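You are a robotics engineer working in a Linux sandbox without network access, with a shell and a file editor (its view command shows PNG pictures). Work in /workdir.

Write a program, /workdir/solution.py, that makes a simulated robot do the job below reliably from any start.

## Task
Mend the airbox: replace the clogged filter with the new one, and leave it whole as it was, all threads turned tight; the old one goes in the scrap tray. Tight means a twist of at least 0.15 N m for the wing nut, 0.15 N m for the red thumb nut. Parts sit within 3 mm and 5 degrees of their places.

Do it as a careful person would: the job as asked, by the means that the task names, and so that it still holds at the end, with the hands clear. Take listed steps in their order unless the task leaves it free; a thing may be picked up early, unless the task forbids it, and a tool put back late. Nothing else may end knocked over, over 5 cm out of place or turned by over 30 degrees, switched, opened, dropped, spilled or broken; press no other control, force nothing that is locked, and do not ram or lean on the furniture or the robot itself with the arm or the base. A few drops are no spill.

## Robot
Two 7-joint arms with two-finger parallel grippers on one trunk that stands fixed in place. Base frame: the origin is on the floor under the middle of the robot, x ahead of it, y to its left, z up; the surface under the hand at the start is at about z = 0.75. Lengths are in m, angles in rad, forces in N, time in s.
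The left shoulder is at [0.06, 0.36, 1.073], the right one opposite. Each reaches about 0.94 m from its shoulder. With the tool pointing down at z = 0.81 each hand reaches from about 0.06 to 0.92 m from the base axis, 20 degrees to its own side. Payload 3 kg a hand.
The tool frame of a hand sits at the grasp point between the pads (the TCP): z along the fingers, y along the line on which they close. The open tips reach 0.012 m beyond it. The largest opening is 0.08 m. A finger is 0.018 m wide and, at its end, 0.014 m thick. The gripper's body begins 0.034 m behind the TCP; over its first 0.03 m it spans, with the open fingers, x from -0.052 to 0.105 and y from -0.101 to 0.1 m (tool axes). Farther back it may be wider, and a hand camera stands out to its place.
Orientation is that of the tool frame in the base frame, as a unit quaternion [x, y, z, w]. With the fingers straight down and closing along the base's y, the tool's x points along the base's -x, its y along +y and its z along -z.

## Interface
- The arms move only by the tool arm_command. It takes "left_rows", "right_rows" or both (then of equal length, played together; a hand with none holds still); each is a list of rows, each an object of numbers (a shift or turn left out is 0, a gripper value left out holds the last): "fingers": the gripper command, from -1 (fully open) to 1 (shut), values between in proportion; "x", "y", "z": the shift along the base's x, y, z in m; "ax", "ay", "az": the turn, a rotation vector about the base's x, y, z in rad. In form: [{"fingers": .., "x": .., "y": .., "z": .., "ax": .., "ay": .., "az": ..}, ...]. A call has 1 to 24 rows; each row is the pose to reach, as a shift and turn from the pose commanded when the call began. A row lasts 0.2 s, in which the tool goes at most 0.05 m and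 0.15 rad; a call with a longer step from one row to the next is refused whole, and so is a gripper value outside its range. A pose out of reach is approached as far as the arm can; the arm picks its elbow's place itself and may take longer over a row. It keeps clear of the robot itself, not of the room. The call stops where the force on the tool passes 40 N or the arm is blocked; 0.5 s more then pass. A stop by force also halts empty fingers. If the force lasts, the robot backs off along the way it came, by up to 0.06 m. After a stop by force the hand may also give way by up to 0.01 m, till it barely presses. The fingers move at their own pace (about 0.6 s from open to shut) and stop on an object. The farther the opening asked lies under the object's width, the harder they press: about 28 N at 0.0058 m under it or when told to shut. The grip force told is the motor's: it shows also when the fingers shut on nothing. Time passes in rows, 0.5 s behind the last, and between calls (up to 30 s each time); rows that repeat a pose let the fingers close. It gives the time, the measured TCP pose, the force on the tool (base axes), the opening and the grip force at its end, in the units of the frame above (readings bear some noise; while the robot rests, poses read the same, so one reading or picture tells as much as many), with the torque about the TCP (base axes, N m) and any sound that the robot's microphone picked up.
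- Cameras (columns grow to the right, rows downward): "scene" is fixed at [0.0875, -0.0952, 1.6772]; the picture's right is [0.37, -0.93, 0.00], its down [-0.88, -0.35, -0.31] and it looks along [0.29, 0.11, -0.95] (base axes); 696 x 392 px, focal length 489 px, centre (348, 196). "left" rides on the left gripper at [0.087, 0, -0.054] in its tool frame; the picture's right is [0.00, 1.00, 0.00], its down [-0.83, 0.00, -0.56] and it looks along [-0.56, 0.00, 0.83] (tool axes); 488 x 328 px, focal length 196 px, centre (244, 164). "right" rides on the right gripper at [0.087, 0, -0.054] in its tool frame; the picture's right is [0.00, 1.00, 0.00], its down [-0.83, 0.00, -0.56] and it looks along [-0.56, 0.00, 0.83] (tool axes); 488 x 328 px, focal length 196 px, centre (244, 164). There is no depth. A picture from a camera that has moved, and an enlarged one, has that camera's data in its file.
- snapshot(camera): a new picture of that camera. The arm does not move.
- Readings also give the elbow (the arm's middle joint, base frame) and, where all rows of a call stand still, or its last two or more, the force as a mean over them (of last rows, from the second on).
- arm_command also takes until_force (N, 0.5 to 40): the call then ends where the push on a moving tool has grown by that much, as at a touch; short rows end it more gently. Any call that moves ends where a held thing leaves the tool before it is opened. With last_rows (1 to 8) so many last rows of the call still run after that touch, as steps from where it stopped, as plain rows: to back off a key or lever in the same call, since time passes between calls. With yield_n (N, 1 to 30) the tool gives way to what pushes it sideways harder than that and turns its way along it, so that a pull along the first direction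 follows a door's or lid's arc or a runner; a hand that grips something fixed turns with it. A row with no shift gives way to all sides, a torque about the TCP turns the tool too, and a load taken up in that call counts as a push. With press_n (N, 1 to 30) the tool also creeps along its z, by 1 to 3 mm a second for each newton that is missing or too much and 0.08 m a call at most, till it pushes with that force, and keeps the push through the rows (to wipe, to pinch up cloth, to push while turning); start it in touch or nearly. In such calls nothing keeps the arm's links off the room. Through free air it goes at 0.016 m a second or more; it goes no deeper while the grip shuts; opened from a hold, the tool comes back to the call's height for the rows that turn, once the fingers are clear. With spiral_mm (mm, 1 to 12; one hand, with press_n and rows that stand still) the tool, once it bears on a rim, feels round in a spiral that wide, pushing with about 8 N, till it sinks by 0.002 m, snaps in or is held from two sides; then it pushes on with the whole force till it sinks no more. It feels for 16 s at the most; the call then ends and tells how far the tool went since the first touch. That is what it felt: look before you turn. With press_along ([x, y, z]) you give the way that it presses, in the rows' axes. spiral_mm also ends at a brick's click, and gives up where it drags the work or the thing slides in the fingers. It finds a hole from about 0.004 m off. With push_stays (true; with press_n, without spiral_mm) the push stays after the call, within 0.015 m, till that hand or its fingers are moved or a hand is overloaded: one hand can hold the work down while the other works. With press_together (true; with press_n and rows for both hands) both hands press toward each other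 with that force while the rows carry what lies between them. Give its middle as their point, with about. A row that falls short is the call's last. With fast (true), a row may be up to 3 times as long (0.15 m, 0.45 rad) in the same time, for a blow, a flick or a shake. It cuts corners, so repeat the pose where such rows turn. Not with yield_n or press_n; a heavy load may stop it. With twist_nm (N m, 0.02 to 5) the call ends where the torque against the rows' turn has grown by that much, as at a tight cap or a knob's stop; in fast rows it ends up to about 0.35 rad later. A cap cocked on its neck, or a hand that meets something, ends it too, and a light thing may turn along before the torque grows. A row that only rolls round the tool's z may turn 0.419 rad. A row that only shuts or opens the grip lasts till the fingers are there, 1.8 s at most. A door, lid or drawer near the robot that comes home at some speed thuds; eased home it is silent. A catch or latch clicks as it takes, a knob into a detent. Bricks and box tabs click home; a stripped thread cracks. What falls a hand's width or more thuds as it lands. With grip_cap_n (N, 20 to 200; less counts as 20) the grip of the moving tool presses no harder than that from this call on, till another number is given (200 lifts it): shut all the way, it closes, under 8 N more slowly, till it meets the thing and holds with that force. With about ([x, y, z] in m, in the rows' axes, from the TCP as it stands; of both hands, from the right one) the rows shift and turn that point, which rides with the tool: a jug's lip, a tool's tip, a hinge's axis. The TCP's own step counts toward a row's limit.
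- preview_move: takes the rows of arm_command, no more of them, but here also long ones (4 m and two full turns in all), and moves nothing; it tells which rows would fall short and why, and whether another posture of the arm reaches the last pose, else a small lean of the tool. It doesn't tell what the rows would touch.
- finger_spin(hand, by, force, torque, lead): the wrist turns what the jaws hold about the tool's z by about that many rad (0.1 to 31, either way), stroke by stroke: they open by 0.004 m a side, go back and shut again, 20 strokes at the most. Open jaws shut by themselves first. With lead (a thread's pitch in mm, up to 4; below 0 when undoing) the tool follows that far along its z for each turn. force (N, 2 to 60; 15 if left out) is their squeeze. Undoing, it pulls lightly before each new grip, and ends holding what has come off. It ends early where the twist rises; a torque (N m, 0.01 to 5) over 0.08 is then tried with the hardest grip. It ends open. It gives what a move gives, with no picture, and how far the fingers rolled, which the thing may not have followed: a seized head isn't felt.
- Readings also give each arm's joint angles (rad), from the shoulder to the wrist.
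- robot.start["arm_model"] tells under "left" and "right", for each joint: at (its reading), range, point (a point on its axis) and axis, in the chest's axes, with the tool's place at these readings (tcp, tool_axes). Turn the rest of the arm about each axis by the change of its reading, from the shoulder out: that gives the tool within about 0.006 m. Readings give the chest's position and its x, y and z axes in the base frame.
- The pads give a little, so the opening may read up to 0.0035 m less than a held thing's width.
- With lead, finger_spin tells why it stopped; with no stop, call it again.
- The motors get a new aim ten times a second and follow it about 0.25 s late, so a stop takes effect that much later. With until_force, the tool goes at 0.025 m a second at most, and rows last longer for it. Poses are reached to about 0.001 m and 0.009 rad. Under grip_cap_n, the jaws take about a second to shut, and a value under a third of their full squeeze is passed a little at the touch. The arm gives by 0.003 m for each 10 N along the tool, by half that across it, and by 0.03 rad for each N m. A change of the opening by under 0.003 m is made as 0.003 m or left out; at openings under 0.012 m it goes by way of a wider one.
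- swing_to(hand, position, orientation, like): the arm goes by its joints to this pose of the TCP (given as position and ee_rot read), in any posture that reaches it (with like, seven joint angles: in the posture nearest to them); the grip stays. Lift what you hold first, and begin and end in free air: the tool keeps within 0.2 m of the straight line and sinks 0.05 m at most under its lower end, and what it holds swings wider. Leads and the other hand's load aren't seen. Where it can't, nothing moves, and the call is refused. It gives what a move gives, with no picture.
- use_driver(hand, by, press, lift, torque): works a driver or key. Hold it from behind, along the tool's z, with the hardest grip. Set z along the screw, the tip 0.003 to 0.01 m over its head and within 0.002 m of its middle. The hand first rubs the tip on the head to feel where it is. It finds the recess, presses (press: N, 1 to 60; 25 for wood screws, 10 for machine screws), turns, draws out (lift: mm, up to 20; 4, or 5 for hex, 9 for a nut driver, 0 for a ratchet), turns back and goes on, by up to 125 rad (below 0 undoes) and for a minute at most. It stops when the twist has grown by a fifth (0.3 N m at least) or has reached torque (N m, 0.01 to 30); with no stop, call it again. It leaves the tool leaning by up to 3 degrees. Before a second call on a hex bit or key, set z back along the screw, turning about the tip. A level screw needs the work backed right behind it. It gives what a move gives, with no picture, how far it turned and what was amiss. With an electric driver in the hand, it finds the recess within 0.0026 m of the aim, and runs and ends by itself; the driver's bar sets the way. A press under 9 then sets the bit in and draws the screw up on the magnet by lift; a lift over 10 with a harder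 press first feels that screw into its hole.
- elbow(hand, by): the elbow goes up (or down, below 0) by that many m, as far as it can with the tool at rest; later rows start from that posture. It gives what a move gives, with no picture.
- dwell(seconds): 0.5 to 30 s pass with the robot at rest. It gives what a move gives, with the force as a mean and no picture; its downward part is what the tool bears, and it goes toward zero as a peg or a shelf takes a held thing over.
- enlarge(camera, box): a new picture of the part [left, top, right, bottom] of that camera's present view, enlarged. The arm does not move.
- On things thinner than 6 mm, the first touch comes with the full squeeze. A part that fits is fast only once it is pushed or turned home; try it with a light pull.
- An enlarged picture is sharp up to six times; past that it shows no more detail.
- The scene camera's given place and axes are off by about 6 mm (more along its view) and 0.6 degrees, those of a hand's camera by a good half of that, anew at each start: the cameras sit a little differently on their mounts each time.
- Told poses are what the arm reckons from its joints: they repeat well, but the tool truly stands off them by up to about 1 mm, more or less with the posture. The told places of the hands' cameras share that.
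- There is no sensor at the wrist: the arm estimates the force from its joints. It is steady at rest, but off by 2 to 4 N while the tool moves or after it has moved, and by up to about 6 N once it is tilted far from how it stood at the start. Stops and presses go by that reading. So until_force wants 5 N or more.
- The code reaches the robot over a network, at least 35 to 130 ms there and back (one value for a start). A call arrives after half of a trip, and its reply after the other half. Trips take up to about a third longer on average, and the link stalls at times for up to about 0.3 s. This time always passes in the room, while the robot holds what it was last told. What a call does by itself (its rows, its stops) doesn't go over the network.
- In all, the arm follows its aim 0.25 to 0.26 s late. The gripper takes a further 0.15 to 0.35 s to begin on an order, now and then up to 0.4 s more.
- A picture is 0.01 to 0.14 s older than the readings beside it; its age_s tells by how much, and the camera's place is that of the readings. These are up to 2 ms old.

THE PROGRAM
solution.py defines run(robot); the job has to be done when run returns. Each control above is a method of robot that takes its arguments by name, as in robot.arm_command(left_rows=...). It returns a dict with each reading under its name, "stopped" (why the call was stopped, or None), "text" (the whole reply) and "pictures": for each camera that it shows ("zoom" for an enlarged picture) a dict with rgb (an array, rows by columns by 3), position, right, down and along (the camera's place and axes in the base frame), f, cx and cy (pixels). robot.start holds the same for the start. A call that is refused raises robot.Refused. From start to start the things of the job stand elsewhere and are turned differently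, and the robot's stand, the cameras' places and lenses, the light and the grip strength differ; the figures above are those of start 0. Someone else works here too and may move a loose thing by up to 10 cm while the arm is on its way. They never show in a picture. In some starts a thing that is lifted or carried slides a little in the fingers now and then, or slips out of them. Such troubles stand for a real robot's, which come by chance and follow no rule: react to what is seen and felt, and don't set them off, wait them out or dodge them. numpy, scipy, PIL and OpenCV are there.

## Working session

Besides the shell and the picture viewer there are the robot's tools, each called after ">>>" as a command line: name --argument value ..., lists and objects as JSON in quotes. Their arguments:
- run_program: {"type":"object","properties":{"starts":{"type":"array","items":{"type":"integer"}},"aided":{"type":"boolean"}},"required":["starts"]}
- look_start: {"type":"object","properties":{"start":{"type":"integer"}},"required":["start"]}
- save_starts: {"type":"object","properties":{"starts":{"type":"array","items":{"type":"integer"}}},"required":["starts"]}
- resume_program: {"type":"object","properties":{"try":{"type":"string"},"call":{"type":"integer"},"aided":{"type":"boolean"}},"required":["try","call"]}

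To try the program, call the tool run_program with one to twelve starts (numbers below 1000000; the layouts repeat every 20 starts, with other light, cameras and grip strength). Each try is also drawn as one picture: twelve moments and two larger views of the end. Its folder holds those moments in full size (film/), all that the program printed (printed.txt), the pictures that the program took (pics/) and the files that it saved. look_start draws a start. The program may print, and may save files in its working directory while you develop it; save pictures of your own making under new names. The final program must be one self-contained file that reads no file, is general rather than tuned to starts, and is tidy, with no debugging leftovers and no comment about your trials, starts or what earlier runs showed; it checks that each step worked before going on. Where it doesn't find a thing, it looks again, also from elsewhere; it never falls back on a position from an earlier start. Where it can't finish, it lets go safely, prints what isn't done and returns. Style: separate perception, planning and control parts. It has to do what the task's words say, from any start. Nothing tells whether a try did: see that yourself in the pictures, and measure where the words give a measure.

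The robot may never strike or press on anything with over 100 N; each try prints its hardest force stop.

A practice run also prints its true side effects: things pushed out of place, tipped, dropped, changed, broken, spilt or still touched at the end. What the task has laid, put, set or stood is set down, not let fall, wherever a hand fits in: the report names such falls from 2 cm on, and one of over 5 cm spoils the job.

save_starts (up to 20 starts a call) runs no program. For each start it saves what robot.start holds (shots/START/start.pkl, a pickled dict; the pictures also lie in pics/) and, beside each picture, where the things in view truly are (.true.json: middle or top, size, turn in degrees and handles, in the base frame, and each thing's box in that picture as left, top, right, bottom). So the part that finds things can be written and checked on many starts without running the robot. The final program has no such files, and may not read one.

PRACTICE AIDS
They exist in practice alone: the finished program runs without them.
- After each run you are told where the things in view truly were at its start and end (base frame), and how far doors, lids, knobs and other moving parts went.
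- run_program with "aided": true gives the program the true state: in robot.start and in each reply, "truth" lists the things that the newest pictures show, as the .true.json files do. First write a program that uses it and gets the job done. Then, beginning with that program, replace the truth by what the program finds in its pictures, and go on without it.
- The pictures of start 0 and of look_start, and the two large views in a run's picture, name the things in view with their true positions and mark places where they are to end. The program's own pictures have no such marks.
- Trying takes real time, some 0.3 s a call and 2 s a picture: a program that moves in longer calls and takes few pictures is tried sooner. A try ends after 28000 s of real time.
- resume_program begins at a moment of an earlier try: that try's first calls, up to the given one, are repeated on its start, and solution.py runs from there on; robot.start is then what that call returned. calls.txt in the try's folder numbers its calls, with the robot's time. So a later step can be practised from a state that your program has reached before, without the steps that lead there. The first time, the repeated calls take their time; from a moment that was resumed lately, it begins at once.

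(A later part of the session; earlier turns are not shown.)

```bash
cd /workdir && ls && wc -l src/*.py dev/*.py && cat src/1_geometry.py src/2_models.py
```

```text
dev
pics
runs
shots
solution.py
src
start0
    71 src/1_geometry.py
   212 src/2_models.py
   350 src/3_perception.py
   163 src/4_planning.py
   114 src/5_control.py
   445 src/6_job.py
    38 dev/bundle.py
    24 dev/e.py
    14 dev/io_.py
    55 dev/lib.py
     5 dev/models0.py
    14 dev/mont.py
    20 dev/ortho.py
     2 dev/percept.py
    26 dev/rec.py
    71 dev/spy.py
    16 dev/sum.py
    25 dev/t1.py
     7 dev/t10.py
    17 dev/t11.py
    21 dev/t12.py
    33 dev/t13.py
    12 dev/t14.py
    10 dev/t15.py
    18 dev/t2.py
    22 dev/t3.py
    25 dev/t4.py
    20 dev/t5.py
    21 dev/t6.py
    13 dev/t7.py
     8 dev/t8.py
    45 dev/t9.py
    15 dev/viz.py
  1952 total
from itertools import product

import cv2
import numpy as np
from scipy.spatial import cKDTree
from scipy.spatial.transform import Rotation

# ----------------------------------------------------------------------------
# Geometry
# ----------------------------------------------------------------------------


def turn(vector):
    """Rotation matrix of a rotation vector."""
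    return cv2.Rodrigues(np.asarray(vector, float))[0]


def turn_vector(matrix):
    return Rotation.from_matrix(matrix).as_rotvec()


def wrap(angle, period=2 * np.pi):
    return (angle + period / 2) % period - period / 2


class Pose:
    """A rigid frame: origin p, axes as the columns of R."""

    def __init__(self, p=(0, 0, 0), R=None):
        self.p = np.array(p, float)
        self.R = np.eye(3) if R is None else np.array(R, float)

    @staticmethod
    def level(x, y, z, yaw=0.0):
        return Pose((x, y, z), turn((0, 0, yaw)))

    def __mul__(self, other):
        return Pose(self.p + self.R @ other.p, self.R @ other.R)

    def inverse(self):
        return Pose(-self.R.T @ self.p, self.R.T)

    def apply(self, points):
        return np.asarray(points, float) @ self.R.T + self.p

    def local(self, points):
        return (np.asarray(points, float) - self.p) @ self.R

    def moved(self, shift=(0, 0, 0), spin=(0, 0, 0)):
        """Shifted along, and turned in place about, the outer axes."""
        return Pose(self.p + shift, turn(spin) @ self.R)

    @property
    def yaw(self):
        """Heading of the y axis, 0 along the outer y."""
        return float(np.arctan2(-self.R[0, 1], self.R[1, 1]))

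    @property
    def tilt(self):
        return float(np.arccos(np.clip(self.R[2, 2], -1, 1)))


DOWN = np.diag([-1.0, 1.0, -1.0])
UP = np.array([0.0, 0.0, 1.0])


def hand_pose(position, yaw, lean=(0, 0, 0)):
    """Fingers down, rolled to the yaw, then leaned by a rotation vector in the base axes."""
    return Pose(position, turn(lean) @ turn((0, 0, yaw)) @ DOWN)


# ----------------------------------------------------------------------------
# Part models: solids, and the edges that they show in a picture
# ----------------------------------------------------------------------------


def ring(radius, z, centre=(0, 0), count=48):
    """Points and tangents of a level circle."""
    a = (np.arange(count) + 0.5) * 2 * np.pi / count
    points = np.c_[centre[0] + radius * np.cos(a), centre[1] + radius * np.sin(a), np.full(count, z)]
    return points, np.c_[-np.sin(a), np.cos(a), np.zeros(count)]


def line(a, b, count=10):
    a, b = np.array(a, float), np.array(b, float)
    share = (np.arange(count) + 0.5) / count
    return a + share[:, None] * (b - a), np.tile((b - a) / np.linalg.norm(b - a), (count, 1))


def joined(edges):
    return np.vstack([e[0] for e in edges]), np.vstack([e[1] for e in edges])


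def outline(half_x, half_y, corner, z, count=30):
    """Points and tangents of a level rectangle with round corners."""
    x, y = half_x - corner, half_y - corner
    edges = [line((s * half_x, -y, z), (s * half_x, y, z), count) for s in (-1, 1)]
    edges += [line((-x, s * half_y, z), (x, s * half_y, z), count) for s in (-1, 1)]
    points, tangents = ring(corner, z, count=16)
    points[:, :2] += np.sign(points[:, :2]) * (x, y)
    return joined(edges + [(points, tangents)])


def corner_distance(beyond):
    """Distance from a solid, given how far a point lies beyond each of its faces."""
    return np.linalg.norm(np.maximum(beyond, 0), axis=-1) + np.minimum(beyond.max(-1), 0)


class Cylinder:
    def __init__(self, radius, low, high, centre=(0, 0), bore=0.0, flanks=0):
        self.radius, self.low, self.high, self.bore = radius, low, high, bore
        self.centre, self.flank_count = np.array(centre, float), flanks
        self.hull = np.vstack([ring(radius, z, centre, 16)[0] for z in (low, high)])

    def contains(self, q, grow):
        r = np.hypot(q[..., 0] - self.centre[0], q[..., 1] - self.centre[1])
        inside = (r < self.radius + grow) & (q[..., 2] > self.low - grow) & (q[..., 2] < self.high + grow)
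        return inside & (r >= self.bore - grow) if self.bore else inside

    def distance(self, q):
        out = np.hypot(q[..., 0] - self.centre[0], q[..., 1] - self.centre[1]) - self.radius
        return corner_distance(np.stack([out, q[..., 2] - self.high], -1))

    def flanks(self, eye):
        """The two straight lines of the outline as seen from the eye."""
        d = eye[:2] - self.centre
        if not self.flank_count or np.hypot(*d) < 1.5 * self.radius:
            return []
        spread = np.arccos(self.radius / np.hypot(*d))
        feet = [self.centre + self.radius * np.array([np.cos(a), np.sin(a)])
                for a in np.arctan2(d[1], d[0]) + np.array([-spread, spread])]
        return [line((*f, self.low), (*f, self.high), self.flank_count) for f in feet]


class Box:
    def __init__(self, low, high):
        self.low, self.high = np.minimum(low, high), np.maximum(low, high)
        self.hull = np.array(list(product(*zip(self.low, self.high))))

    def contains(self, q, grow):
        return ((q > self.low - grow) & (q < self.high + grow)).all(-1)

    def distance(self, q):
        return corner_distance(np.maximum(self.low - q, q - self.high))

    def flanks(self, eye):
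        return []


class Model:
    """A thing in its own frame, with the origin in the middle of its underside.

    symmetry is the least turn that leaves it alike (None if it is round);
    tint names its colour, which shows at the paint points.
    """

    def __init__(self, solids, edges, symmetry=None, tint=None, paint=None):
        self.solids, self.edges = solids, joined(edges)
        self.symmetry, self.tint, self.paint = symmetry, tint, paint
        self.hull = np.vstack([solid.hull for solid in solids] or [self.edges[0]])
        self.height = self.hull[:, 2].max()
        self.radius = np.hypot(self.hull[:, 0], self.hull[:, 1]).max()

    def hides(self, pose, points, eye, grow):
        """Which of the points this thing, at that pose, hides from the eye."""
        points, eye = pose.local(points), pose.local(eye)
        way = eye - points
        length = np.linalg.norm(way, axis=1, keepdims=True)
        steps = np.r_[np.arange(0.0008, 0.02, 0.0008), np.arange(0.02, 0.2, 0.0025)]
        q = points[:, None] + (way / length)[:, None] * np.minimum(steps, length)[..., None]
        hidden = np.zeros(len(points), bool)
        for solid in self.solids:
            hidden |= solid.contains(q, grow).any(1)
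        return hidden

    def near_sight(self, pose, point, radius, eye):
        """Could this thing, at that pose, hide any of the ball round the point?"""
        way = eye - point
        share = np.clip((pose.p - point) @ way / (way @ way), 0, 1)
        return np.linalg.norm(point + share * way - pose.p) < radius + np.linalg.norm(self.hull, axis=1).max()

    def facing_edges(self, pose, eye):
        """The edge points and tangents (own frame) that the thing does not hide itself."""
        flanks = [f for solid in self.solids for f in solid.flanks(pose.local(eye))]
        points, tangents = joined([self.edges] + flanks)
        keep = ~self.hides(pose, pose.apply(points), eye, -0.0003)
        return points[keep], tangents[keep]

    def seen_edges(self, pose, view):
        """Those of the facing edges that the view shows."""
        points, tangents = self.facing_edges(pose, view.pose.p)
        keep = view.shows(pose.apply(points))
        for other, where in view.blockers:
            if other is not self and keep.any() and other.near_sight(where, pose.p, self.radius + self.height, view.pose.p):
                keep[keep] = ~other.hides(where, pose.apply(points[keep]), view.pose.p, 0.0004)
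        return points[keep], tangents[keep]


def fingers_model(opening):
    """Both fingers in the tool frame, as blocks that step outward toward the hand."""
    blocks = [(0.0, 0.015, -0.007, 0.0125), (0.003, 0.021, -0.013, -0.002),
              (0.006, 0.027, -0.022, -0.008), (0.003, 0.029, -0.045, -0.02)]
    solids = [Box((-0.0095, side * (opening / 2 + inner), back), (0.0095, side * (opening / 2 + outer), front))
              for side in (-1, 1) for inner, outer, back, front in blocks]
    return Model(solids, [ring(0.001, 0)])


BENCH = 0.75
RIM = 0.07
STUD_Y = 0.08
SIDE_STUD_TOP = 0.086
MIDDLE_STUD_TOP = 0.09


def walls(half_x, half_y, thickness, height):
    return [Box((s * half_x, -half_y + 0.01, 0), (s * (half_x - thickness), half_y - 0.01, height)) for s in (-1, 1)] + \
           [Box((-half_x + 0.01, s * half_y, 0), (half_x - 0.01, s * (half_y - thickness), height)) for s in (-1, 1)]


def cover_model():
    solids = [Box((-0.067, -0.102, 0), (0.067, 0.102, 0.004)), Cylinder(0.027, 0.004, 0.03, flanks=8),
              Cylinder(0.025, 0.004, 0.032)]
    edges = [outline(0.07, 0.1048, 0.013, 0.004), ring(0.027, 0.004), ring(0.027, 0.03), ring(0.025, 0.032)]
    return Model(solids, edges, symmetry=np.pi)


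def housing_model():
    solids, edges = walls(0.07, 0.105, 0.004, RIM), [outline(0.07, 0.105, 0.013, RIM, 16), outline(0.066, 0.101, 0.009, RIM, 16)]
    for centre in ((0, -STUD_Y), (0, STUD_Y)):
        solids += [Cylinder(0.003, 0.068, SIDE_STUD_TOP - 0.001, centre, flanks=12), Cylinder(0.0075, 0.004, 0.067, centre)]
        edges += [ring(0.002, SIDE_STUD_TOP, centre, 16), ring(0.0065, 0.068, centre, 20), ring(0.0075, 0.067, centre, 20)]
    return Model(solids, edges, symmetry=np.pi)


def stud_model():
    """The free end of a stud, with the origin on its tip."""
    return Model([Cylinder(0.003, -0.011, -0.001, flanks=14)], [ring(0.002, 0, count=24)])


def thumb_nut_model():
    solids = [Cylinder(0.012, 0.006, 0.017), Cylinder(0.011, 0.006, 0.018), Cylinder(0.008, 0, 0.006, flanks=3)]
    paint = np.vstack([ring(0.008, z, count=8)[0] for z in (0.009, 0.017)])
    return Model(solids, [ring(0.011, 0.018), ring(0.012, 0.017), ring(0.008, 0, count=32)], tint="red", paint=paint)


def wing_nut_model():
    solids = [Cylinder(0.0065, 0.0003, 0.0075, bore=0.0032, flanks=5)]
    edges = [ring(0.0065, 0.0075, count=24), ring(0.0032, 0.007, count=16), ring(0.0065, 0.0003, count=24)]
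    for side in (-1, 1):
        solids.append(Box((-0.00075, side * 0.0056, 0.0029), (0.00075, side * 0.0169, 0.016)))
        for x in (-0.00075, 0.00075):
            corners = [(x, side * y, z) for y, z in ((0.0056, 0.0029), (0.0169, 0.0029), (0.0169, 0.016), (0.0056, 0.016))]
            edges += [line(a, b, 8) for a, b in zip(corners, corners[1:] + corners[:1])]
    paint = np.array([(0, side * y, z) for side in (-1, 1) for y in (0.008, 0.014) for z in (0.006, 0.012)])
    return Model(solids, edges, symmetry=np.pi, tint="brass", paint=paint)


def plate_model():
    solids = [Cylinder(0.0402, 0, 0.0026), Cylinder(0.0131, 0.003, 0.0146, flanks=5), Cylinder(0.0126, 0.003, 0.015)]
    edges = [ring(0.0402, 0.0026, count=72), ring(0.0131, 0.0026, count=32), ring(0.0131, 0.0146, count=32),
             ring(0.0126, 0.015, count=32), ring(0.004, 0.015, count=16)]
    return Model(solids, edges)


def filter_model(tint=None):
    edges = [ring(0.0411, 0.058), ring(0.025, 0.058), ring(0.0411, 0.0545), ring(0.0411, 0)]
    return Model([Cylinder(0.0411, 0, 0.058, bore=0.025, flanks=8)], edges,
                 tint=tint, paint=ring(0.033, 0.058, count=16)[0])


def tray_model():
    paint = np.array([(x, y, 0.02) for x in np.linspace(-0.05, 0.05, 4) for y in np.linspace(-0.05, 0.05, 4)])
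    return Model(walls(0.0625, 0.0625, 0.003, 0.03), [outline(0.0625, 0.0625, 0.008, 0.03, 16)],
                 symmetry=np.pi / 2, tint="blue", paint=paint)


def leaflet_model():
    foot, top, side = np.array([-0.094, 0, 0]), np.array([0.092, 0, 0.265]), np.array([0, 0.21, 0])
    edges = [line(foot - side, foot + side, 40)]
    edges += [line(foot + s * side, (foot + top) / 2 + s * side, 20) for s in (-1, 1)]
    return Model([], edges, symmetry=2 * np.pi)
```

```bash
cd /workdir && cat src/3_perception.py
```

```text
# ----------------------------------------------------------------------------
# Perception
# ----------------------------------------------------------------------------


def ramp(values, low, high):
    return np.clip((values - low) / (high - low), 0, 1)


class View:
    """A picture with its camera, and the (model, pose) pairs that ride on the hand or stand about."""

    def __init__(self, picture, mount_error=None, riders=(), others=()):
        self.rgb = np.asarray(picture["rgb"])
        self.f, self.centre = picture["f"], np.array([picture["cx"], picture["cy"]]) - 0.5
        axes = np.array([picture["right"], picture["down"], picture["along"]], float).T
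        self.told = Pose(picture["position"], Rotation.from_matrix(axes).as_matrix())
        self.pose = self.told * (mount_error or Pose())
        self.riders, self.blockers = list(riders), [*riders, *others]
        self.size = np.array(self.rgb.shape[1::-1])
        self.tone = cv2.GaussianBlur(np.log(self.rgb.astype(np.float32) + 30), (0, 0), 0.7)
        self._maps = {}

    def project(self, points):
        q = self.pose.local(points)
        return self.centre + self.f * q[..., :2] / np.maximum(q[..., 2:], 1e-3)

    def shows(self, points, border=3):
        pixels = self.project(points)
        return ((pixels > border) & (pixels < self.size - 1 - border)).all(-1)

    def at_height(self, pixels, z):
        """Where the rays of these pixels meet the level z."""
        flat = (np.asarray(pixels, float) - self.centre) / self.f
        rays = np.concatenate([flat, np.ones_like(flat[..., :1])], -1) @ self.pose.R.T
        return self.pose.p + rays * (z - self.pose.p[2]) / np.minimum(rays[..., 2:], -1e-3)

    def scale(self, point):
        """Pixels to the metre at that point."""
        return self.f / max(self.pose.local(point)[2], 0.02)

    def normals(self, points, tangents):
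        along = self.project(points + 1e-4 * tangents) - self.project(points)
        along /= np.linalg.norm(along, axis=-1, keepdims=True) + 1e-12
        return np.stack([-along[..., 1], along[..., 0]], -1)

    def sample(self, image, points):
        """The image's values where the points show; 0 outside the picture."""
        pixels = np.rint(self.project(points)).astype(int)
        u, v = pixels[..., 0], pixels[..., 1]
        inside = (u >= 0) & (u < self.size[0]) & (v >= 0) & (v < self.size[1])
        return image[v * inside, u * inside] * inside

    def clear(self, but=None):
        """1 at the pixels that nothing on the hand covers."""
        riders = [(model, pose) for model, pose in self.riders if model is not but]
        key = ("clear", len(riders))
        if key not in self._maps:
            mask = np.ones(self.rgb.shape[:2], np.uint8)
            for model, pose in riders:
                for solid in model.solids:
                    pixels = np.clip(self.project(pose.apply(solid.hull)), -1e4, 1e4).astype(np.int32)
                    cv2.fillConvexPoly(mask, cv2.convexHull(pixels), 0)
            self._maps[key] = mask.astype(np.float32)
        return self._maps[key]

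    def tint(self, name):
        """Per pixel how much it has that colour (0 to 1)."""
        if name not in self._maps:
            r, g, b = np.log(cv2.GaussianBlur(self.rgb.astype(np.float32), (0, 0), 0.7) + 6).transpose(2, 0, 1)
            redness, yellowness = r - g, g - b
            self._maps[name] = {
                "red": ramp(redness - 0.4 * np.maximum(yellowness, 0), 0.4, 0.65),
                "yellow": ramp(yellowness - 0.5 * redness, 0.45, 0.7),
                "brass": ramp(yellowness - redness, 0.15, 0.35),
                "blue": ramp(-redness - yellowness, 0.3, 0.6),
            }[name]
        return self._maps[name]

    def edge_field(self, blur):
        """Per pixel the doubled angle of the colour gradient, as a complex number: near 1 in size on clean edges."""
        blur = round(max(blur, 0.7) * 2) / 2
        if blur not in self._maps:
            tone = cv2.GaussianBlur(self.tone, (0, 0), max(0.5, 0.4 * blur))
            gx, gy = (cv2.Scharr(tone, cv2.CV_32F, *d) / 32 for d in ((1, 0), (0, 1)))
            power = (gx * gx + gy * gy).sum(2)
            floor = 6 * np.percentile(power, 40) + 1e-6
            real, imaginary, power = (cv2.GaussianBlur(image, (0, 0), blur) for image in
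                                      ((gx * gx - gy * gy).sum(2), 2 * (gx * gy).sum(2), power))
            self._maps[blur] = ((real + 1j * imaginary) / (power + floor)).astype(np.complex64)
        return self._maps[blur]

    def agreement(self, points, tangents, blur=1.0, shifts=np.zeros((1, 3))):
        """For each shift and edge point how well the picture shows such an edge there (-1 to 1)."""
        n = self.normals(points, tangents)
        field = self.sample(self.edge_field(blur), points + shifts[:, None])
        return (field * (n[:, 0] - 1j * n[:, 1]) ** 2).real

    def nearest_edges(self, pixels, normals, reach):
        """Along each normal, the offset of the likeliest edge (pixels) and a weight for it."""
        offsets = np.arange(-np.ceil(2 * reach) - 1, np.ceil(2 * reach) + 1.1, 0.5)
        side = np.stack([normals[:, 1], -normals[:, 0]], -1)
        profile = 0
        for k in (-1.5, 0, 1.5):
            at = (pixels + k * side)[:, None] + offsets[:, None] * normals[:, None]
            at = at.astype(np.float32)
            profile = profile + cv2.remap(self.tone, at[..., 0], at[..., 1], cv2.INTER_CUBIC,
                                          borderMode=cv2.BORDER_REPLICATE) / 3
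        slope = np.linalg.norm(profile[:, 2:] - profile[:, :-2], axis=2)
        before, here, after = slope[:, :-2], slope[:, 1:-1], slope[:, 2:]
        offsets = offsets[2:-2]
        strength = here / (here + 0.06)
        merit = ((here >= before) & (here > after)) * strength * np.exp(-0.5 * (offsets / reach) ** 2)
        k, rows = merit.argmax(1), np.arange(len(pixels))
        a, b, c = before[rows, k], here[rows, k], after[rows, k]
        fine = np.clip(0.25 * (a - c) / np.minimum(a - 2 * b + c, -1e-9), -0.25, 0.25)
        return offsets[k] + fine, strength[rows, k] ** 2 * (merit[rows, k] > 0)


ALL_WAYS = np.eye(6)
ON_A_LEVEL = ALL_WAYS[[0, 1, 5]]
ON_A_LEVEL_ROUND = ALL_WAYS[[0, 1]]


def solve_edges(place, count, reaches):
    """Fit parameters so that model edges lie on picture edges.

    place(x) gives a list of (view, points, tangents); reaches are the search widths in metres.
    """
    x = np.zeros(count)
    for reach in reaches:
        targets = []
        for view, points, tangents in place(x):
            pixels, normals = view.project(points), view.normals(points, tangents)
            width = max(reach * view.scale(points.mean(0)), 1.0)
            offsets, weights = view.nearest_edges(pixels, normals, width)
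            targets.append((pixels + offsets[:, None] * normals, normals, weights, width))

        def misses(x):
            return np.concatenate([((view.project(points) - goal) * normals).sum(1) / width
                                   for (view, points, _), (goal, normals, _, width) in zip(place(x), targets)])

        weights = np.concatenate([t[2] for t in targets])
        miss = misses(x)
        slopes = np.array([(misses(x + 1e-5 * e) - miss) / 1e-5 for e in np.eye(count)]).T
        step = np.zeros(count)
        for softness in (1.0, 0.6, 0.4, 0.4):
            w = weights / (1 + ((miss + slopes @ step) / softness) ** 2) ** 2
            normal = slopes.T @ (w[:, None] * slopes)
            step = -np.linalg.solve(normal + 1e-4 * np.diag(np.diag(normal)) + 30 * np.eye(count),
                                    slopes.T @ (w * miss))
        x = x + step
    return x


def likeness(model, pose, views, shifts=np.zeros((1, 3)), slack=0.0, most=400):
    """How well the views show the model at the pose moved by each shift: about 0 by chance, 1 at best."""
    edges = paint = shown = expected = 0
    for view in views:
        points, tangents = model.seen_edges(pose, view) if len(shifts) == 1 else model.facing_edges(pose, view.pose.p)
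        every = len(points) // most + 1
        points, tangents = pose.apply(points[::every]), tangents[::every] @ pose.R.T
        mask = view.clear(model)
        clear = view.sample(mask, points + shifts[:, None]) if len(shifts) > 1 else np.ones((1, len(points)))
        marks = view.agreement(points, tangents, max(1.0, slack * view.scale(pose.p)), shifts)
        edges, shown, expected = edges + (marks * clear).sum(1), shown + clear.sum(1), expected + len(points)
        if model.tint:
            spots = pose.apply(model.paint) + shifts[:, None]
            share = view.sample(view.tint(model.tint) * mask, spots).sum(1) / (view.sample(mask, spots).sum(1) + 0.5)
            paint = paint + share * clear.sum(1)
    count = np.maximum(shown, 0.5 * expected) + 5
    return (edges + paint) / (2 * count) if model.tint else edges / count


def refine(model, pose, views, ways, reach=0.002):
    """Move the pose in the given ways (rows: shift, turn) onto the edges that the views show."""
    for reaches in (reach * np.array([1, 1, 0.6, 0.6]), np.minimum(0.6 * reach, [0.0007, 0.0005, 0.0004, 0.0003, 0.0003])):
        seen = [(view, *model.seen_edges(pose, view)) for view in views]
        seen = [s for s in seen if len(s[1]) >= 8]
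        if not seen:
            break

        def shifted(x, start=pose):
            return start.moved(*np.split(x @ ways, 2))

        def place(x):
            at = shifted(x)
            return [(view, at.apply(points), tangents @ at.R.T) for view, points, tangents in seen]

        pose = shifted(solve_edges(place, len(ways), reaches))
    return pose


def grid(span, step, first, second):
    """Shifts that fill a square in the plane of two axes."""
    ticks = np.arange(-span, span + step / 2, step)
    return (ticks[:, None, None] * np.asarray(first) + ticks[:, None] * np.asarray(second)).reshape(-1, 3)


def best_match(model, views, guesses, shifts, step, ways, keep):
    """Try every shift of every guess and refine the best few. Gives the best pose and its likeness."""
    found = []
    for pose in guesses:
        scores = likeness(model, pose, views, shifts, 0.6 * step, most=90)
        found += [(scores[k], pose.moved(shifts[k])) for k in np.argsort(-scores)[:8]]
    starts = []
    for _, pose in sorted(found, key=lambda f: -f[0]):
        if len(starts) < keep and all(np.abs(pose.apply(model.hull) - other.apply(model.hull)).max() > 2.5 * step
                                      for other in starts):
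            starts.append(pose)
    poses = [refine(model, pose, views, ways, step) for pose in starts]
    return max(((pose, float(likeness(model, pose, views)[0])) for pose in poses), key=lambda f: f[1])


def search(model, views, guess, span, swing=np.pi, step=None, keep=3):
    """Find the model on the level of the guess, within span of it and turned by swing at most."""
    distance = min(np.linalg.norm(view.pose.p - guess.p) for view in views)
    step = step or max(model.radius / 25, 2 / max(view.scale(guess.p) for view in views), span / 40)
    angles = [0.0]
    if model.symmetry:
        swing = min(swing, model.symmetry / 2)
        angles = np.linspace(-swing, swing, 2 * int(np.ceil(swing * model.radius / step / 1.5)) + 1)
    tiles = int(np.ceil(span / (0.2 * distance)))
    middles = (2 * np.arange(tiles) + 1 - tiles) * span / tiles
    guesses = [guess.moved((x, y, 0), (0, 0, angle)) for x, y, angle in product(middles, middles, angles)]
    ways = ON_A_LEVEL if model.symmetry else ON_A_LEVEL_ROUND
    return best_match(model, views, guesses, grid(span / tiles, step, (1, 0, 0), (0, 1, 0)), step, ways, keep)


def search_in_hand(model, views, tool, hold, rolls, span=0.006):
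    """Find how the model lies between the fingers, having slid or swung from the hold (its pose in the tool frame)."""
    x, y, z = tool.R.T
    still = np.zeros(3)
    ways = [np.r_[axis, still] for axis in (x, y, z)] + [np.r_[still, z]] * bool(model.symmetry)
    step = max(model.radius / 80, 0.0004, span / 20)

    def match(pitches, ways):
        guesses = [tool * Pose(R=turn((0, pitch, 0))) * hold * Pose(R=turn((0, 0, roll))) for pitch in pitches for roll in rolls]
        return best_match(model, views, guesses, grid(span, step, x, z), step, np.array(ways), 5)

    slid, swung = match([0], ways), match(np.linspace(-0.21, 0.21, 7), ways + [np.r_[still, y]])
    return swung if swung[1] > slid[1] + 0.04 else slid


def search_on_stud(model, views, seat, swing):
    """Find a nut anywhere on the length of its stud."""
    shifts = np.vstack([grid(0.003, 0.0006, (1, 0, 0), (0, 1, 0)) + (0, 0, z) for z in np.arange(-0.001, 0.009, 0.001)])
    angles = np.linspace(-swing, swing, 2 * int(swing / 0.07) + 1) if model.symmetry else [0]
    ways = ALL_WAYS[[0, 1, 2, 5] if model.symmetry else [0, 1, 2]]
    return best_match(model, views, [seat.moved(spin=(0, 0, a)) for a in angles], shifts, 0.0006, ways, 5)


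def blobs(view, tint, z, smallest, largest):
    """Places on the level z of the patches of that colour whose area (square metres) is within the bounds."""
    count, _, stats, middles = cv2.connectedComponentsWithStats((view.tint(tint) * view.clear() > 0.5).astype(np.uint8))
    places = [(view.at_height(middles[k], z), stats[k, cv2.CC_STAT_AREA]) for k in range(1, count)]
    places.sort(key=lambda p: -p[1])
    return [place for place, area in places if smallest < area / view.scale(place) ** 2 < largest]


def find_coloured(model, views, z):
    """The best match of a coloured thing that stands on the level z, anywhere in the views."""
    area = np.pi * model.radius ** 2
    places = [p for view in views for p in blobs(view, model.tint, z + 0.8 * model.height, 0.15 * area, 3 * area)[:4]]
    found = [search(model, views, Pose((*p[:2], z)), 0.6 * model.radius, keep=1) for p in places if p[0] < 0.8]
    return max(found, key=lambda f: f[1], default=(None, 0.0))


def find_closed_box(cover, views):
    """The cover on the box, by its two red nuts. Gives its pose and likeness."""
    found = []
    for view in views:
        nuts = blobs(view, "red", BENCH + RIM + 0.018, 0.0002, 0.0012)[:8]
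        for a, b in product(nuts, nuts):
            if abs(np.linalg.norm(a - b) - 2 * STUD_Y) < 0.015 and a[1] > b[1]:
                guess = Pose.level(*(a + b)[:2] / 2, BENCH + RIM, np.arctan2(b[0] - a[0], a[1] - b[1]))
                pose = refine(cover, guess, [view], ON_A_LEVEL, 0.005)
                found.append((pose, float(likeness(cover, pose, [view], slack=0.003)[0])))
    return max(found, key=lambda f: f[1], default=(None, 0.0))


def find_bench_corner(views, box, tray):
    """The bench's front left corner, from the edges where its light top ends: before the box and left of the tray.

    Gives its pose and the weaker edge's contrast.
    """
    def contrast(points, inward):
        total = 0
        for view in views:
            tone = view.tone.mean(2)
            inner, outer = points + 0.005 * inward, points - 0.005 * inward
            shown = view.sample(view.clear(), inner) * view.sample(view.clear(), outer)
            total = total + (np.clip(view.sample(tone, inner) - view.sample(tone, outer), 0, 0.3) * shown).mean(1)
        return total / 0.3 / len(views)

    found = []
    for yaw in np.arange(-0.2, 0.201, 0.02):
        frame = Pose.level(box.p[0], box.p[1], BENCH, yaw)
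        fronts = np.arange(-0.35, -0.06, 0.002)
        lefts = max(frame.local(tray.p)[1], 0.05) + np.arange(0.04, 0.35, 0.002)
        front = contrast(frame.apply([[(x, y, 0) for y in np.arange(-0.45, 0.25, 0.01)] for x in fronts]), frame.R[:, 0])
        x0 = fronts[front.argmax()]
        left = contrast(frame.apply([[(x0 + x, y, 0) for x in np.arange(0, 0.25, 0.01)] for y in lefts]), -frame.R[:, 1])
        found.append((frame * Pose((x0, lefts[left.argmax()], 0)), front.max(), left.max()))
    pose, front, left = max(found, key=lambda f: 2 * f[1] + f[2])
    return pose, float(min(front, left))


def calibrate(views, model, pose, error):
    """Fit the hand camera's true place on its mount, from views of one thing out of several hand poses."""
    for reaches in ([0.006, 0.005, 0.004, 0.003, 0.002], [0.0015, 0.001, 0.0007], [0.0005, 0.0004, 0.0003, 0.0003]):
        for view in views:
            view.pose = view.told * error
        chosen = [view for view in views if view.scale(pose.p) * reaches[0] < 15]
        seen = [(view, *model.seen_edges(pose, view)) for view in chosen]
        seen = [s for s in seen if len(s[1]) >= 8]

        def changed(x, error=error, pose=pose):
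            return error.moved(x[:3], x[3:6]), pose.moved((x[6], x[7], 0), (0, 0, x[8]))

        def place(x):
            mount, at = changed(x)
            for view in views:
                view.pose = view.told * mount
            return [(view, at.apply(points), tangents @ at.R.T) for view, points, tangents in seen]

        x = solve_edges(place, 9, reaches)
        place(x)
        error, pose = changed(x)
    return error, pose


class Camera:
    """A hand camera, with what has been learnt about its place on the mount."""

    def __init__(self, robot, name):
        self.robot, self.name, self.error = robot, name, Pose()

    def view(self, riders, others):
        return View(self.robot.snapshot(camera=self.name)["pictures"][self.name], self.error, riders, others)

    def close_up(self, view, point, radius):
        """An enlarged picture of the ball of that radius, while the hand still stands as for the view."""
        half = view.size / view.size[1] * np.clip(radius * view.scale(point), view.size[1] / 12, view.size[1] / 2)
        middle = np.clip(view.project(point) + 0.5, half, view.size - half)
        box = np.rint(np.r_[middle - half, middle + half]).astype(int).tolist()
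        picture = self.robot.enlarge(camera=self.name, box=box)["pictures"]["zoom"]
        return View(picture, self.error, view.riders, view.blockers[len(view.riders):])
```

```bash
cd /workdir && cat src/4_planning.py src/5_control.py
```

```text
# ----------------------------------------------------------------------------
# Planning
# ----------------------------------------------------------------------------

SHOULDER = np.array([0.06, -0.36])
REACH = (0.275, 0.79)
# The motorbike's crash bar, from the bench's front left corner; heights are over the bench.
CRASH_BAR = np.array([(0.45, -0.71, 0.195), (0.38, -0.745, 0.196), (0.335, -0.81, 0.22), (0.26, -0.86, 0.26),
                      (0.195, -0.91, 0.32), (0.167, -0.90, 0.41), (0.175, -0.886, 0.48), (0.217, -0.877, 0.53),
                      (0.29, -0.87, 0.555), (0.49, -0.85, 0.55)])


class Thing:
    """Something on the bench, and where it was last seen."""

    def __init__(self, name, model, bulk=None):
        self.name, self.model, self.bulk = name, model, bulk or model.solids
        self.pose = None

    def distance(self, points, pose=None):
        local = (pose or self.pose).local(points)
        return np.min([solid.distance(local) for solid in self.bulk], axis=0)


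class Part(Thing):
    """A thing that the hand takes: with the TCP grip_z over its underside, the jaws go from ready to width."""

    def __init__(self, name, model, grip_z, ready, width, bulk=None):
        super().__init__(name, model, bulk)
        self.grip_z, self.ready, self.width = grip_z, ready, width

    @property
    def spread(self):
        """Is it held from inside?"""
        return self.ready < self.width

    def usual_hold(self):
        """Its pose in the tool frame when it is taken just right."""
        return Pose((0, 0, self.grip_z), DOWN)


class Slope:
    """The leaflet's leaning face, and all behind it."""

    @staticmethod
    def distance(q):
        ahead = -0.818 * (q[..., 0] + 0.094) + 0.575 * q[..., 2]
        return corner_distance(np.stack([ahead, np.abs(q[..., 1]) - 0.21, q[..., 2] - 0.265], -1))


class World:
    """All that is known about the bench."""

    def __init__(self):
        self.corner = None
        self.housing = Thing("housing", housing_model(),
                             [Box((-0.072, -0.105, 0), (0.072, 0.105, RIM)), Box((-0.098, -0.08, 0), (0.098, 0.08, 0.055)),
                              Box((-0.005, -0.085, 0), (0.005, 0.085, MIDDLE_STUD_TOP))])
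        self.tray = Thing("scrap tray", tray_model(), [Box((-0.0625, -0.0625, 0), (0.0625, 0.0625, 0.03))])
        self.leaflet = Thing("leaflet", leaflet_model(), [Slope()])
        self.cover = Part("cover", cover_model(), 0.02, 0.074, 0.054)
        self.thumb_nuts = [Part(f"{side} thumb nut", thumb_nut_model(), 0.016, 0.036, 0.023) for side in ("right", "left")]
        self.wing_nut = Part("wing nut", wing_nut_model(), 0.0155, 0.046, 0.0333)
        self.plate = Part("end plate", plate_model(), 0.017, 0.044, 0.0253)
        self.old_filter = Part("clogged filter", filter_model(), 0.059, 0.011, 0.021)
        self.new_filter = Part("new filter", filter_model("yellow"), 0.059, 0.011, 0.021)
        self.parts = [self.cover, self.plate, *self.thumb_nuts, self.wing_nut, self.old_filter, self.new_filter]

    def obstacles(self, but=None):
        """(thing, pose) of all that stands somewhere."""
        return [(thing, thing.pose) for thing in [self.housing, self.tray, self.leaflet] + self.parts
                if thing.pose is not None and thing is not but]


def hand_balls(opening, load=None):
    """Balls (tool frame: x, y, z, radius) that fill the hand, the wrist and the points of a load."""
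    balls = [(0, side * (opening / 2 + out), z, radius) for side in (-1, 1)
             for out, z, radius in ((0.007, 0.001, 0.011), (0.014, -0.018, 0.016))]
    body = [(x, y) for x in (-0.052, 0, 0.04) for y in (-0.1, -0.05, 0, 0.05, 0.1)] + [(0.105, -0.022), (0.105, 0.022), (0.07, 0)]
    balls += [(x, y, z, 0.0) for x, y in body for z in (-0.034, -0.085)]
    balls += [(0, 0, z, radius) for z, radius in ((-0.14, 0.085), (-0.2, 0.07), (-0.26, 0.075), (-0.33, 0.075))]
    if load is not None:
        low, high = load.model.hull.min(0), load.model.hull.max(0)
        grid = np.array([(x, y, 0) for x in np.linspace(low[0], high[0], 5) for y in np.linspace(low[1], high[1], 7)])
        grid[:, :2] *= np.minimum(1, load.model.radius / (np.linalg.norm(grid, axis=1) + 1e-9))[:, None]
        balls += [(*p, 0.0) for p in load.usual_hold().apply(grid)]
    return np.array(balls)


def clearance(world, obstacles, balls, places):
    """The least gap between the upright hand at each place (x, y, z, yaw) and anything that it must not touch."""
    places = np.atleast_2d(places)
    c, s = np.cos(places[:, 3:]), np.sin(places[:, 3:])
    x, y, z = (balls[:, :3] @ DOWN).T
    points = places[:, None, :3] + np.stack([c * x - s * y, s * x + c * y, z + 0 * c], -1)
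    gaps = np.min([thing.distance(points, pose) for thing, pose in obstacles], axis=0)
    bar = world.corner.apply(np.vstack([np.linspace(a, b, 3) for a, b in zip(CRASH_BAR, CRASH_BAR[1:])]))
    gaps = np.minimum(gaps, cKDTree(bar).query(points)[0] - 0.03)
    radius = np.linalg.norm(places[:, :2] - SHOULDER, axis=1)
    return np.where((radius > REACH[0]) & (radius < REACH[1]), (gaps - balls[:, 3]).min(1), -1.0)


def route(world, obstacles, balls, start, goal, margin=0.015):
    """Waypoints (x, y, z, yaw) from start to goal, as low as is safe: up, across and down. None if there is no way."""
    start, goal = np.array(start, float), np.array(goal, float)
    across = np.array([start[1] - goal[1], goal[0] - start[0], 0, 0])
    across /= np.linalg.norm(across) + 1e-9
    floor = max(start[2], goal[2])
    options = [(rise + 0.7 * abs(bend), floor + rise, bend) for rise in np.arange(0, max(1.02 - floor, 0.001), 0.012)
               for bend in (0, -0.04, 0.04, -0.08, 0.08, -0.14, 0.14)]
    best = (-np.inf, None)
    for _, z, bend in sorted(options):
        corners = [start, (start + goal) / 2 + bend * across, goal] if bend else [start, goal]
        corners = [np.r_[c[:2], z, c[3]] for c in corners]
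        places = np.vstack([np.linspace(a, b, int(max(np.linalg.norm((b - a)[:2]) / 0.012, abs(b[3] - a[3]) / 0.12)) + 2)
                            for a, b in zip(corners, corners[1:])])
        gap = clearance(world, obstacles, balls, places).min()
        if gap >= margin:
            return corners + [goal]
        best = max(best, (gap, corners + [goal]), key=lambda b: b[0])
    return best[1] if best[0] > 0.003 else None


def parking_places(world, part):
    """Hand places (x, y, z, yaw) that would set the part on the bench within reach, and its gap to the bench's edges."""
    places = np.array([(x, y, part.grip_z, yaw) for x in np.arange(0.035, 0.38, 0.012) for y in np.arange(-0.9, -0.03, 0.012)
                       for yaw in np.arange(-2, 6, 0.5 if part is world.cover else 1) * np.pi / 6])
    c, s = np.abs(np.cos(places[:, 3])), np.abs(np.sin(places[:, 3]))
    half_x, half_y = np.abs(part.model.hull[:, :2]).max(0)
    edge_gap = np.minimum(places[:, 0] - np.minimum(c * half_x + s * half_y, part.model.radius),
                          -places[:, 1] - np.minimum(s * half_x + c * half_y, part.model.radius))
    places = np.c_[world.corner.apply(places[:, :3]), places[:, 3] + world.corner.yaw]
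    radius = np.linalg.norm(places[:, :2] - SHOULDER, axis=1)
    keep = (edge_gap > -0.005) & (radius > REACH[0] + 0.012) & (radius < REACH[1] - 0.04)
    return places[keep], edge_gap[keep]


def plan_parking(world, parts, reserved=()):
    """A free spot on the bench for each of the parts, big ones first: {part: (x, y, z, yaw of the hand)}."""
    box = world.housing.pose
    spots, taken = {}, list(reserved)
    for part in sorted(parts, key=lambda p: -p.model.radius):
        places, edge_gap = parking_places(world, part)
        obstacles = world.obstacles(but=part) + taken
        middle_gap = np.min([thing.distance(places[:, :3] - (0, 0, part.grip_z), pose) for thing, pose in obstacles], axis=0)
        keep = middle_gap > np.abs(part.model.hull[:, :2]).max(0).min() + 0.006
        places, edge_gap = places[keep], edge_gap[keep]
        balls = hand_balls(part.ready, part)
        gap = clearance(world, obstacles, balls, places)
        for rise in (0.11, 0.055):
            gap[gap > 0] = np.minimum(gap[gap > 0], clearance(world, obstacles, balls, places[gap > 0] + (0, 0, rise, 0)))
        wanted_edge_gap = 0.02 if part is world.cover else 0.11 - part.model.radius
        cost = (0.4 * np.linalg.norm(places[:, :2] - box.p[:2], axis=1) + 0.015 * np.abs(places[:, 3])
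                + 400 * np.maximum(0.035 - gap, 0) ** 2 + 40 * np.maximum(wanted_edge_gap - edge_gap, 0) ** 2)
        for k in [k for k in np.argsort(cost) if gap[k] > 0.006][:120:6]:
            over = places[k] + (0, 0, 0.11, 0)
            if route(world, obstacles, balls, (*box.p[:2], over[2], box.yaw), over):
                spots[part] = places[k]
                taken.append((part, Pose.level(*places[k, :2], BENCH, places[k, 3])))
                break
    return spots


# ----------------------------------------------------------------------------
# Control
# ----------------------------------------------------------------------------

FULL_OPENING = 0.08
ROLL_ROW = 0.405
WRIST_MIDDLE = -0.785
GIVE = 0.0003  # metres that the arm gives for each newton along the tool


def steps(start, end, most):
    """Even steps from start (left out) to end."""
    return np.linspace(start, end, int(np.ceil(abs(end - start) / most)) + 1)[1:].tolist()


def finger_command(opening):
    return float(np.clip(1 - 2 * opening / FULL_OPENING, -1, 1))


class Arm:
    """One arm, with its last readings and the pose that it is commanded to (aim, aim_yaw)."""

    def __init__(self, robot, side):
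        self.robot, self.side = robot, side
        self.read(robot.start)
        self.aim, self.aim_yaw = self.pose, self.yaw

    def read(self, reply):
        def value(name):
            return np.array(reply[f"{self.side}_{name}"], float)

        self.pose = Pose(value("position"), Rotation.from_quat(value("ee_rot")).as_matrix())
        self.force, self.twist = value("contact_force"), value("moment")[2]
        self.opening, self.squeeze = float(value("grip_width")), float(value("grip_force"))
        self.stopped = reply.get("stopped")
        q = value("joint angles")
        rough = (q[0] + q[2] - q[6]) * (1 if self.side == "right" else -1)
        self.yaw = rough + wrap(self.pose.yaw - rough)
        self.wrist = q[6]

    def command(self, rows, goal, goal_yaw, **options):
        """Play the rows. True if they ran to their end."""
        self.read(self.robot.arm_command(**{f"{self.side}_rows": rows}, **options))
        self.aim, self.aim_yaw = goal, goal_yaw
        short = np.linalg.norm(self.pose.p - goal.p) > 0.012 or abs(self.yaw - goal_yaw) > 0.1
        if self.stopped or short:
            self.aim, self.aim_yaw = self.pose, self.yaw
        return not (self.stopped or short)

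    def trust_readings(self):
        """In free air the hand stands at its aim: drop an aim that has strayed from the readings."""
        if np.abs(self.pose.p - self.aim.p).max() > 0.0013:
            self.aim, self.aim_yaw = self.pose, self.yaw

    def move(self, position, yaw=None, lean=(0, 0, 0), opening=None, step=0.035, **options):
        """Go in a straight line, in rows of at most step metres. True if nothing stopped the hand."""
        yaw = self.aim_yaw if yaw is None else yaw
        start, start_yaw = self.aim, self.aim_yaw
        start_lean = turn_vector(start.R @ hand_pose(start.p, start_yaw).R.T)
        shift, leaning = np.asarray(position, float) - start.p, np.asarray(lean, float) - start_lean
        count = int(max(1, np.ceil(np.linalg.norm(shift) / step),
                        np.ceil((abs(yaw - start_yaw) + np.linalg.norm(leaning)) / 0.14)))
        for first in range(0, count, 20):
            rows = []
            for k in range(first + 1, min(first + 20, count) + 1):
                row_yaw = start_yaw + (yaw - start_yaw) * k / count
                pose = hand_pose(start.p + shift * k / count, row_yaw, start_lean + leaning * k / count)
                values = np.r_[pose.p - self.aim.p, turn_vector(pose.R @ self.aim.R.T)]
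                rows.append(dict(zip(("x", "y", "z", "ax", "ay", "az"), values.tolist())))
            if opening is not None:
                rows[0]["fingers"] = finger_command(opening)
            if not self.command(rows, pose, row_yaw, **options):
                return False
        return True

    def roll(self, yaw):
        """Roll the upright hand in place."""
        angle = yaw - self.aim_yaw
        rows = [{"az": a} for a in steps(0, angle, ROLL_ROW)]
        return not rows or self.command(rows, self.aim.moved(spin=(0, 0, angle)), yaw)

    def grip(self, opening, **options):
        self.command([{"fingers": finger_command(opening)}], self.aim, self.aim_yaw, **options)

    def lower(self, position, yaw=None, lean=(0, 0, 0), **options):
        """Like move, but it makes up for how far the hand now stands beside its aim."""
        lag = np.clip(self.aim.p - self.pose.p, -0.0015, 0.0015)
        return self.move(np.asarray(position) + lag, yaw, lean, **options)

    def regrip(self, opening, position, yaw, sweep=0.0):
        """Open, go to the position and roll to the yaw, shut, and then roll by the sweep, all in one call."""
        shift = dict(zip("xyz", (position - self.aim.p).tolist()))
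        back = yaw - self.aim_yaw
        rows = [{"fingers": finger_command(opening)}, shift]
        rows += [{**shift, "az": a} for a in steps(0, back, ROLL_ROW)]
        rows += [{**shift, "az": back, "fingers": 1}]
        rows += [{**shift, "az": a} for a in steps(back, back + sweep, ROLL_ROW)]
        return self.command(rows, Pose(position, turn((0, 0, back + sweep)) @ self.aim.R), yaw + sweep)

    def twist_pressing(self, angles, press, **options):
        """Roll through the angles while leaning on the work, so that it stays put; then take the push off again."""
        self.move(self.aim.p - press * GIVE * UP, step=0.002)
        went = self.command([{"az": a} for a in angles], self.aim.moved(spin=(0, 0, angles[-1])),
                            self.aim_yaw + angles[-1], **options)
        if went:
            self.move(np.r_[self.aim.p[:2], self.pose.p[2]])
        return went

    @property
    def middle_yaw(self):
        """The yaw at which the wrist stands in the middle of its range."""
        return self.yaw + self.wrist - WRIST_MIDDLE
```

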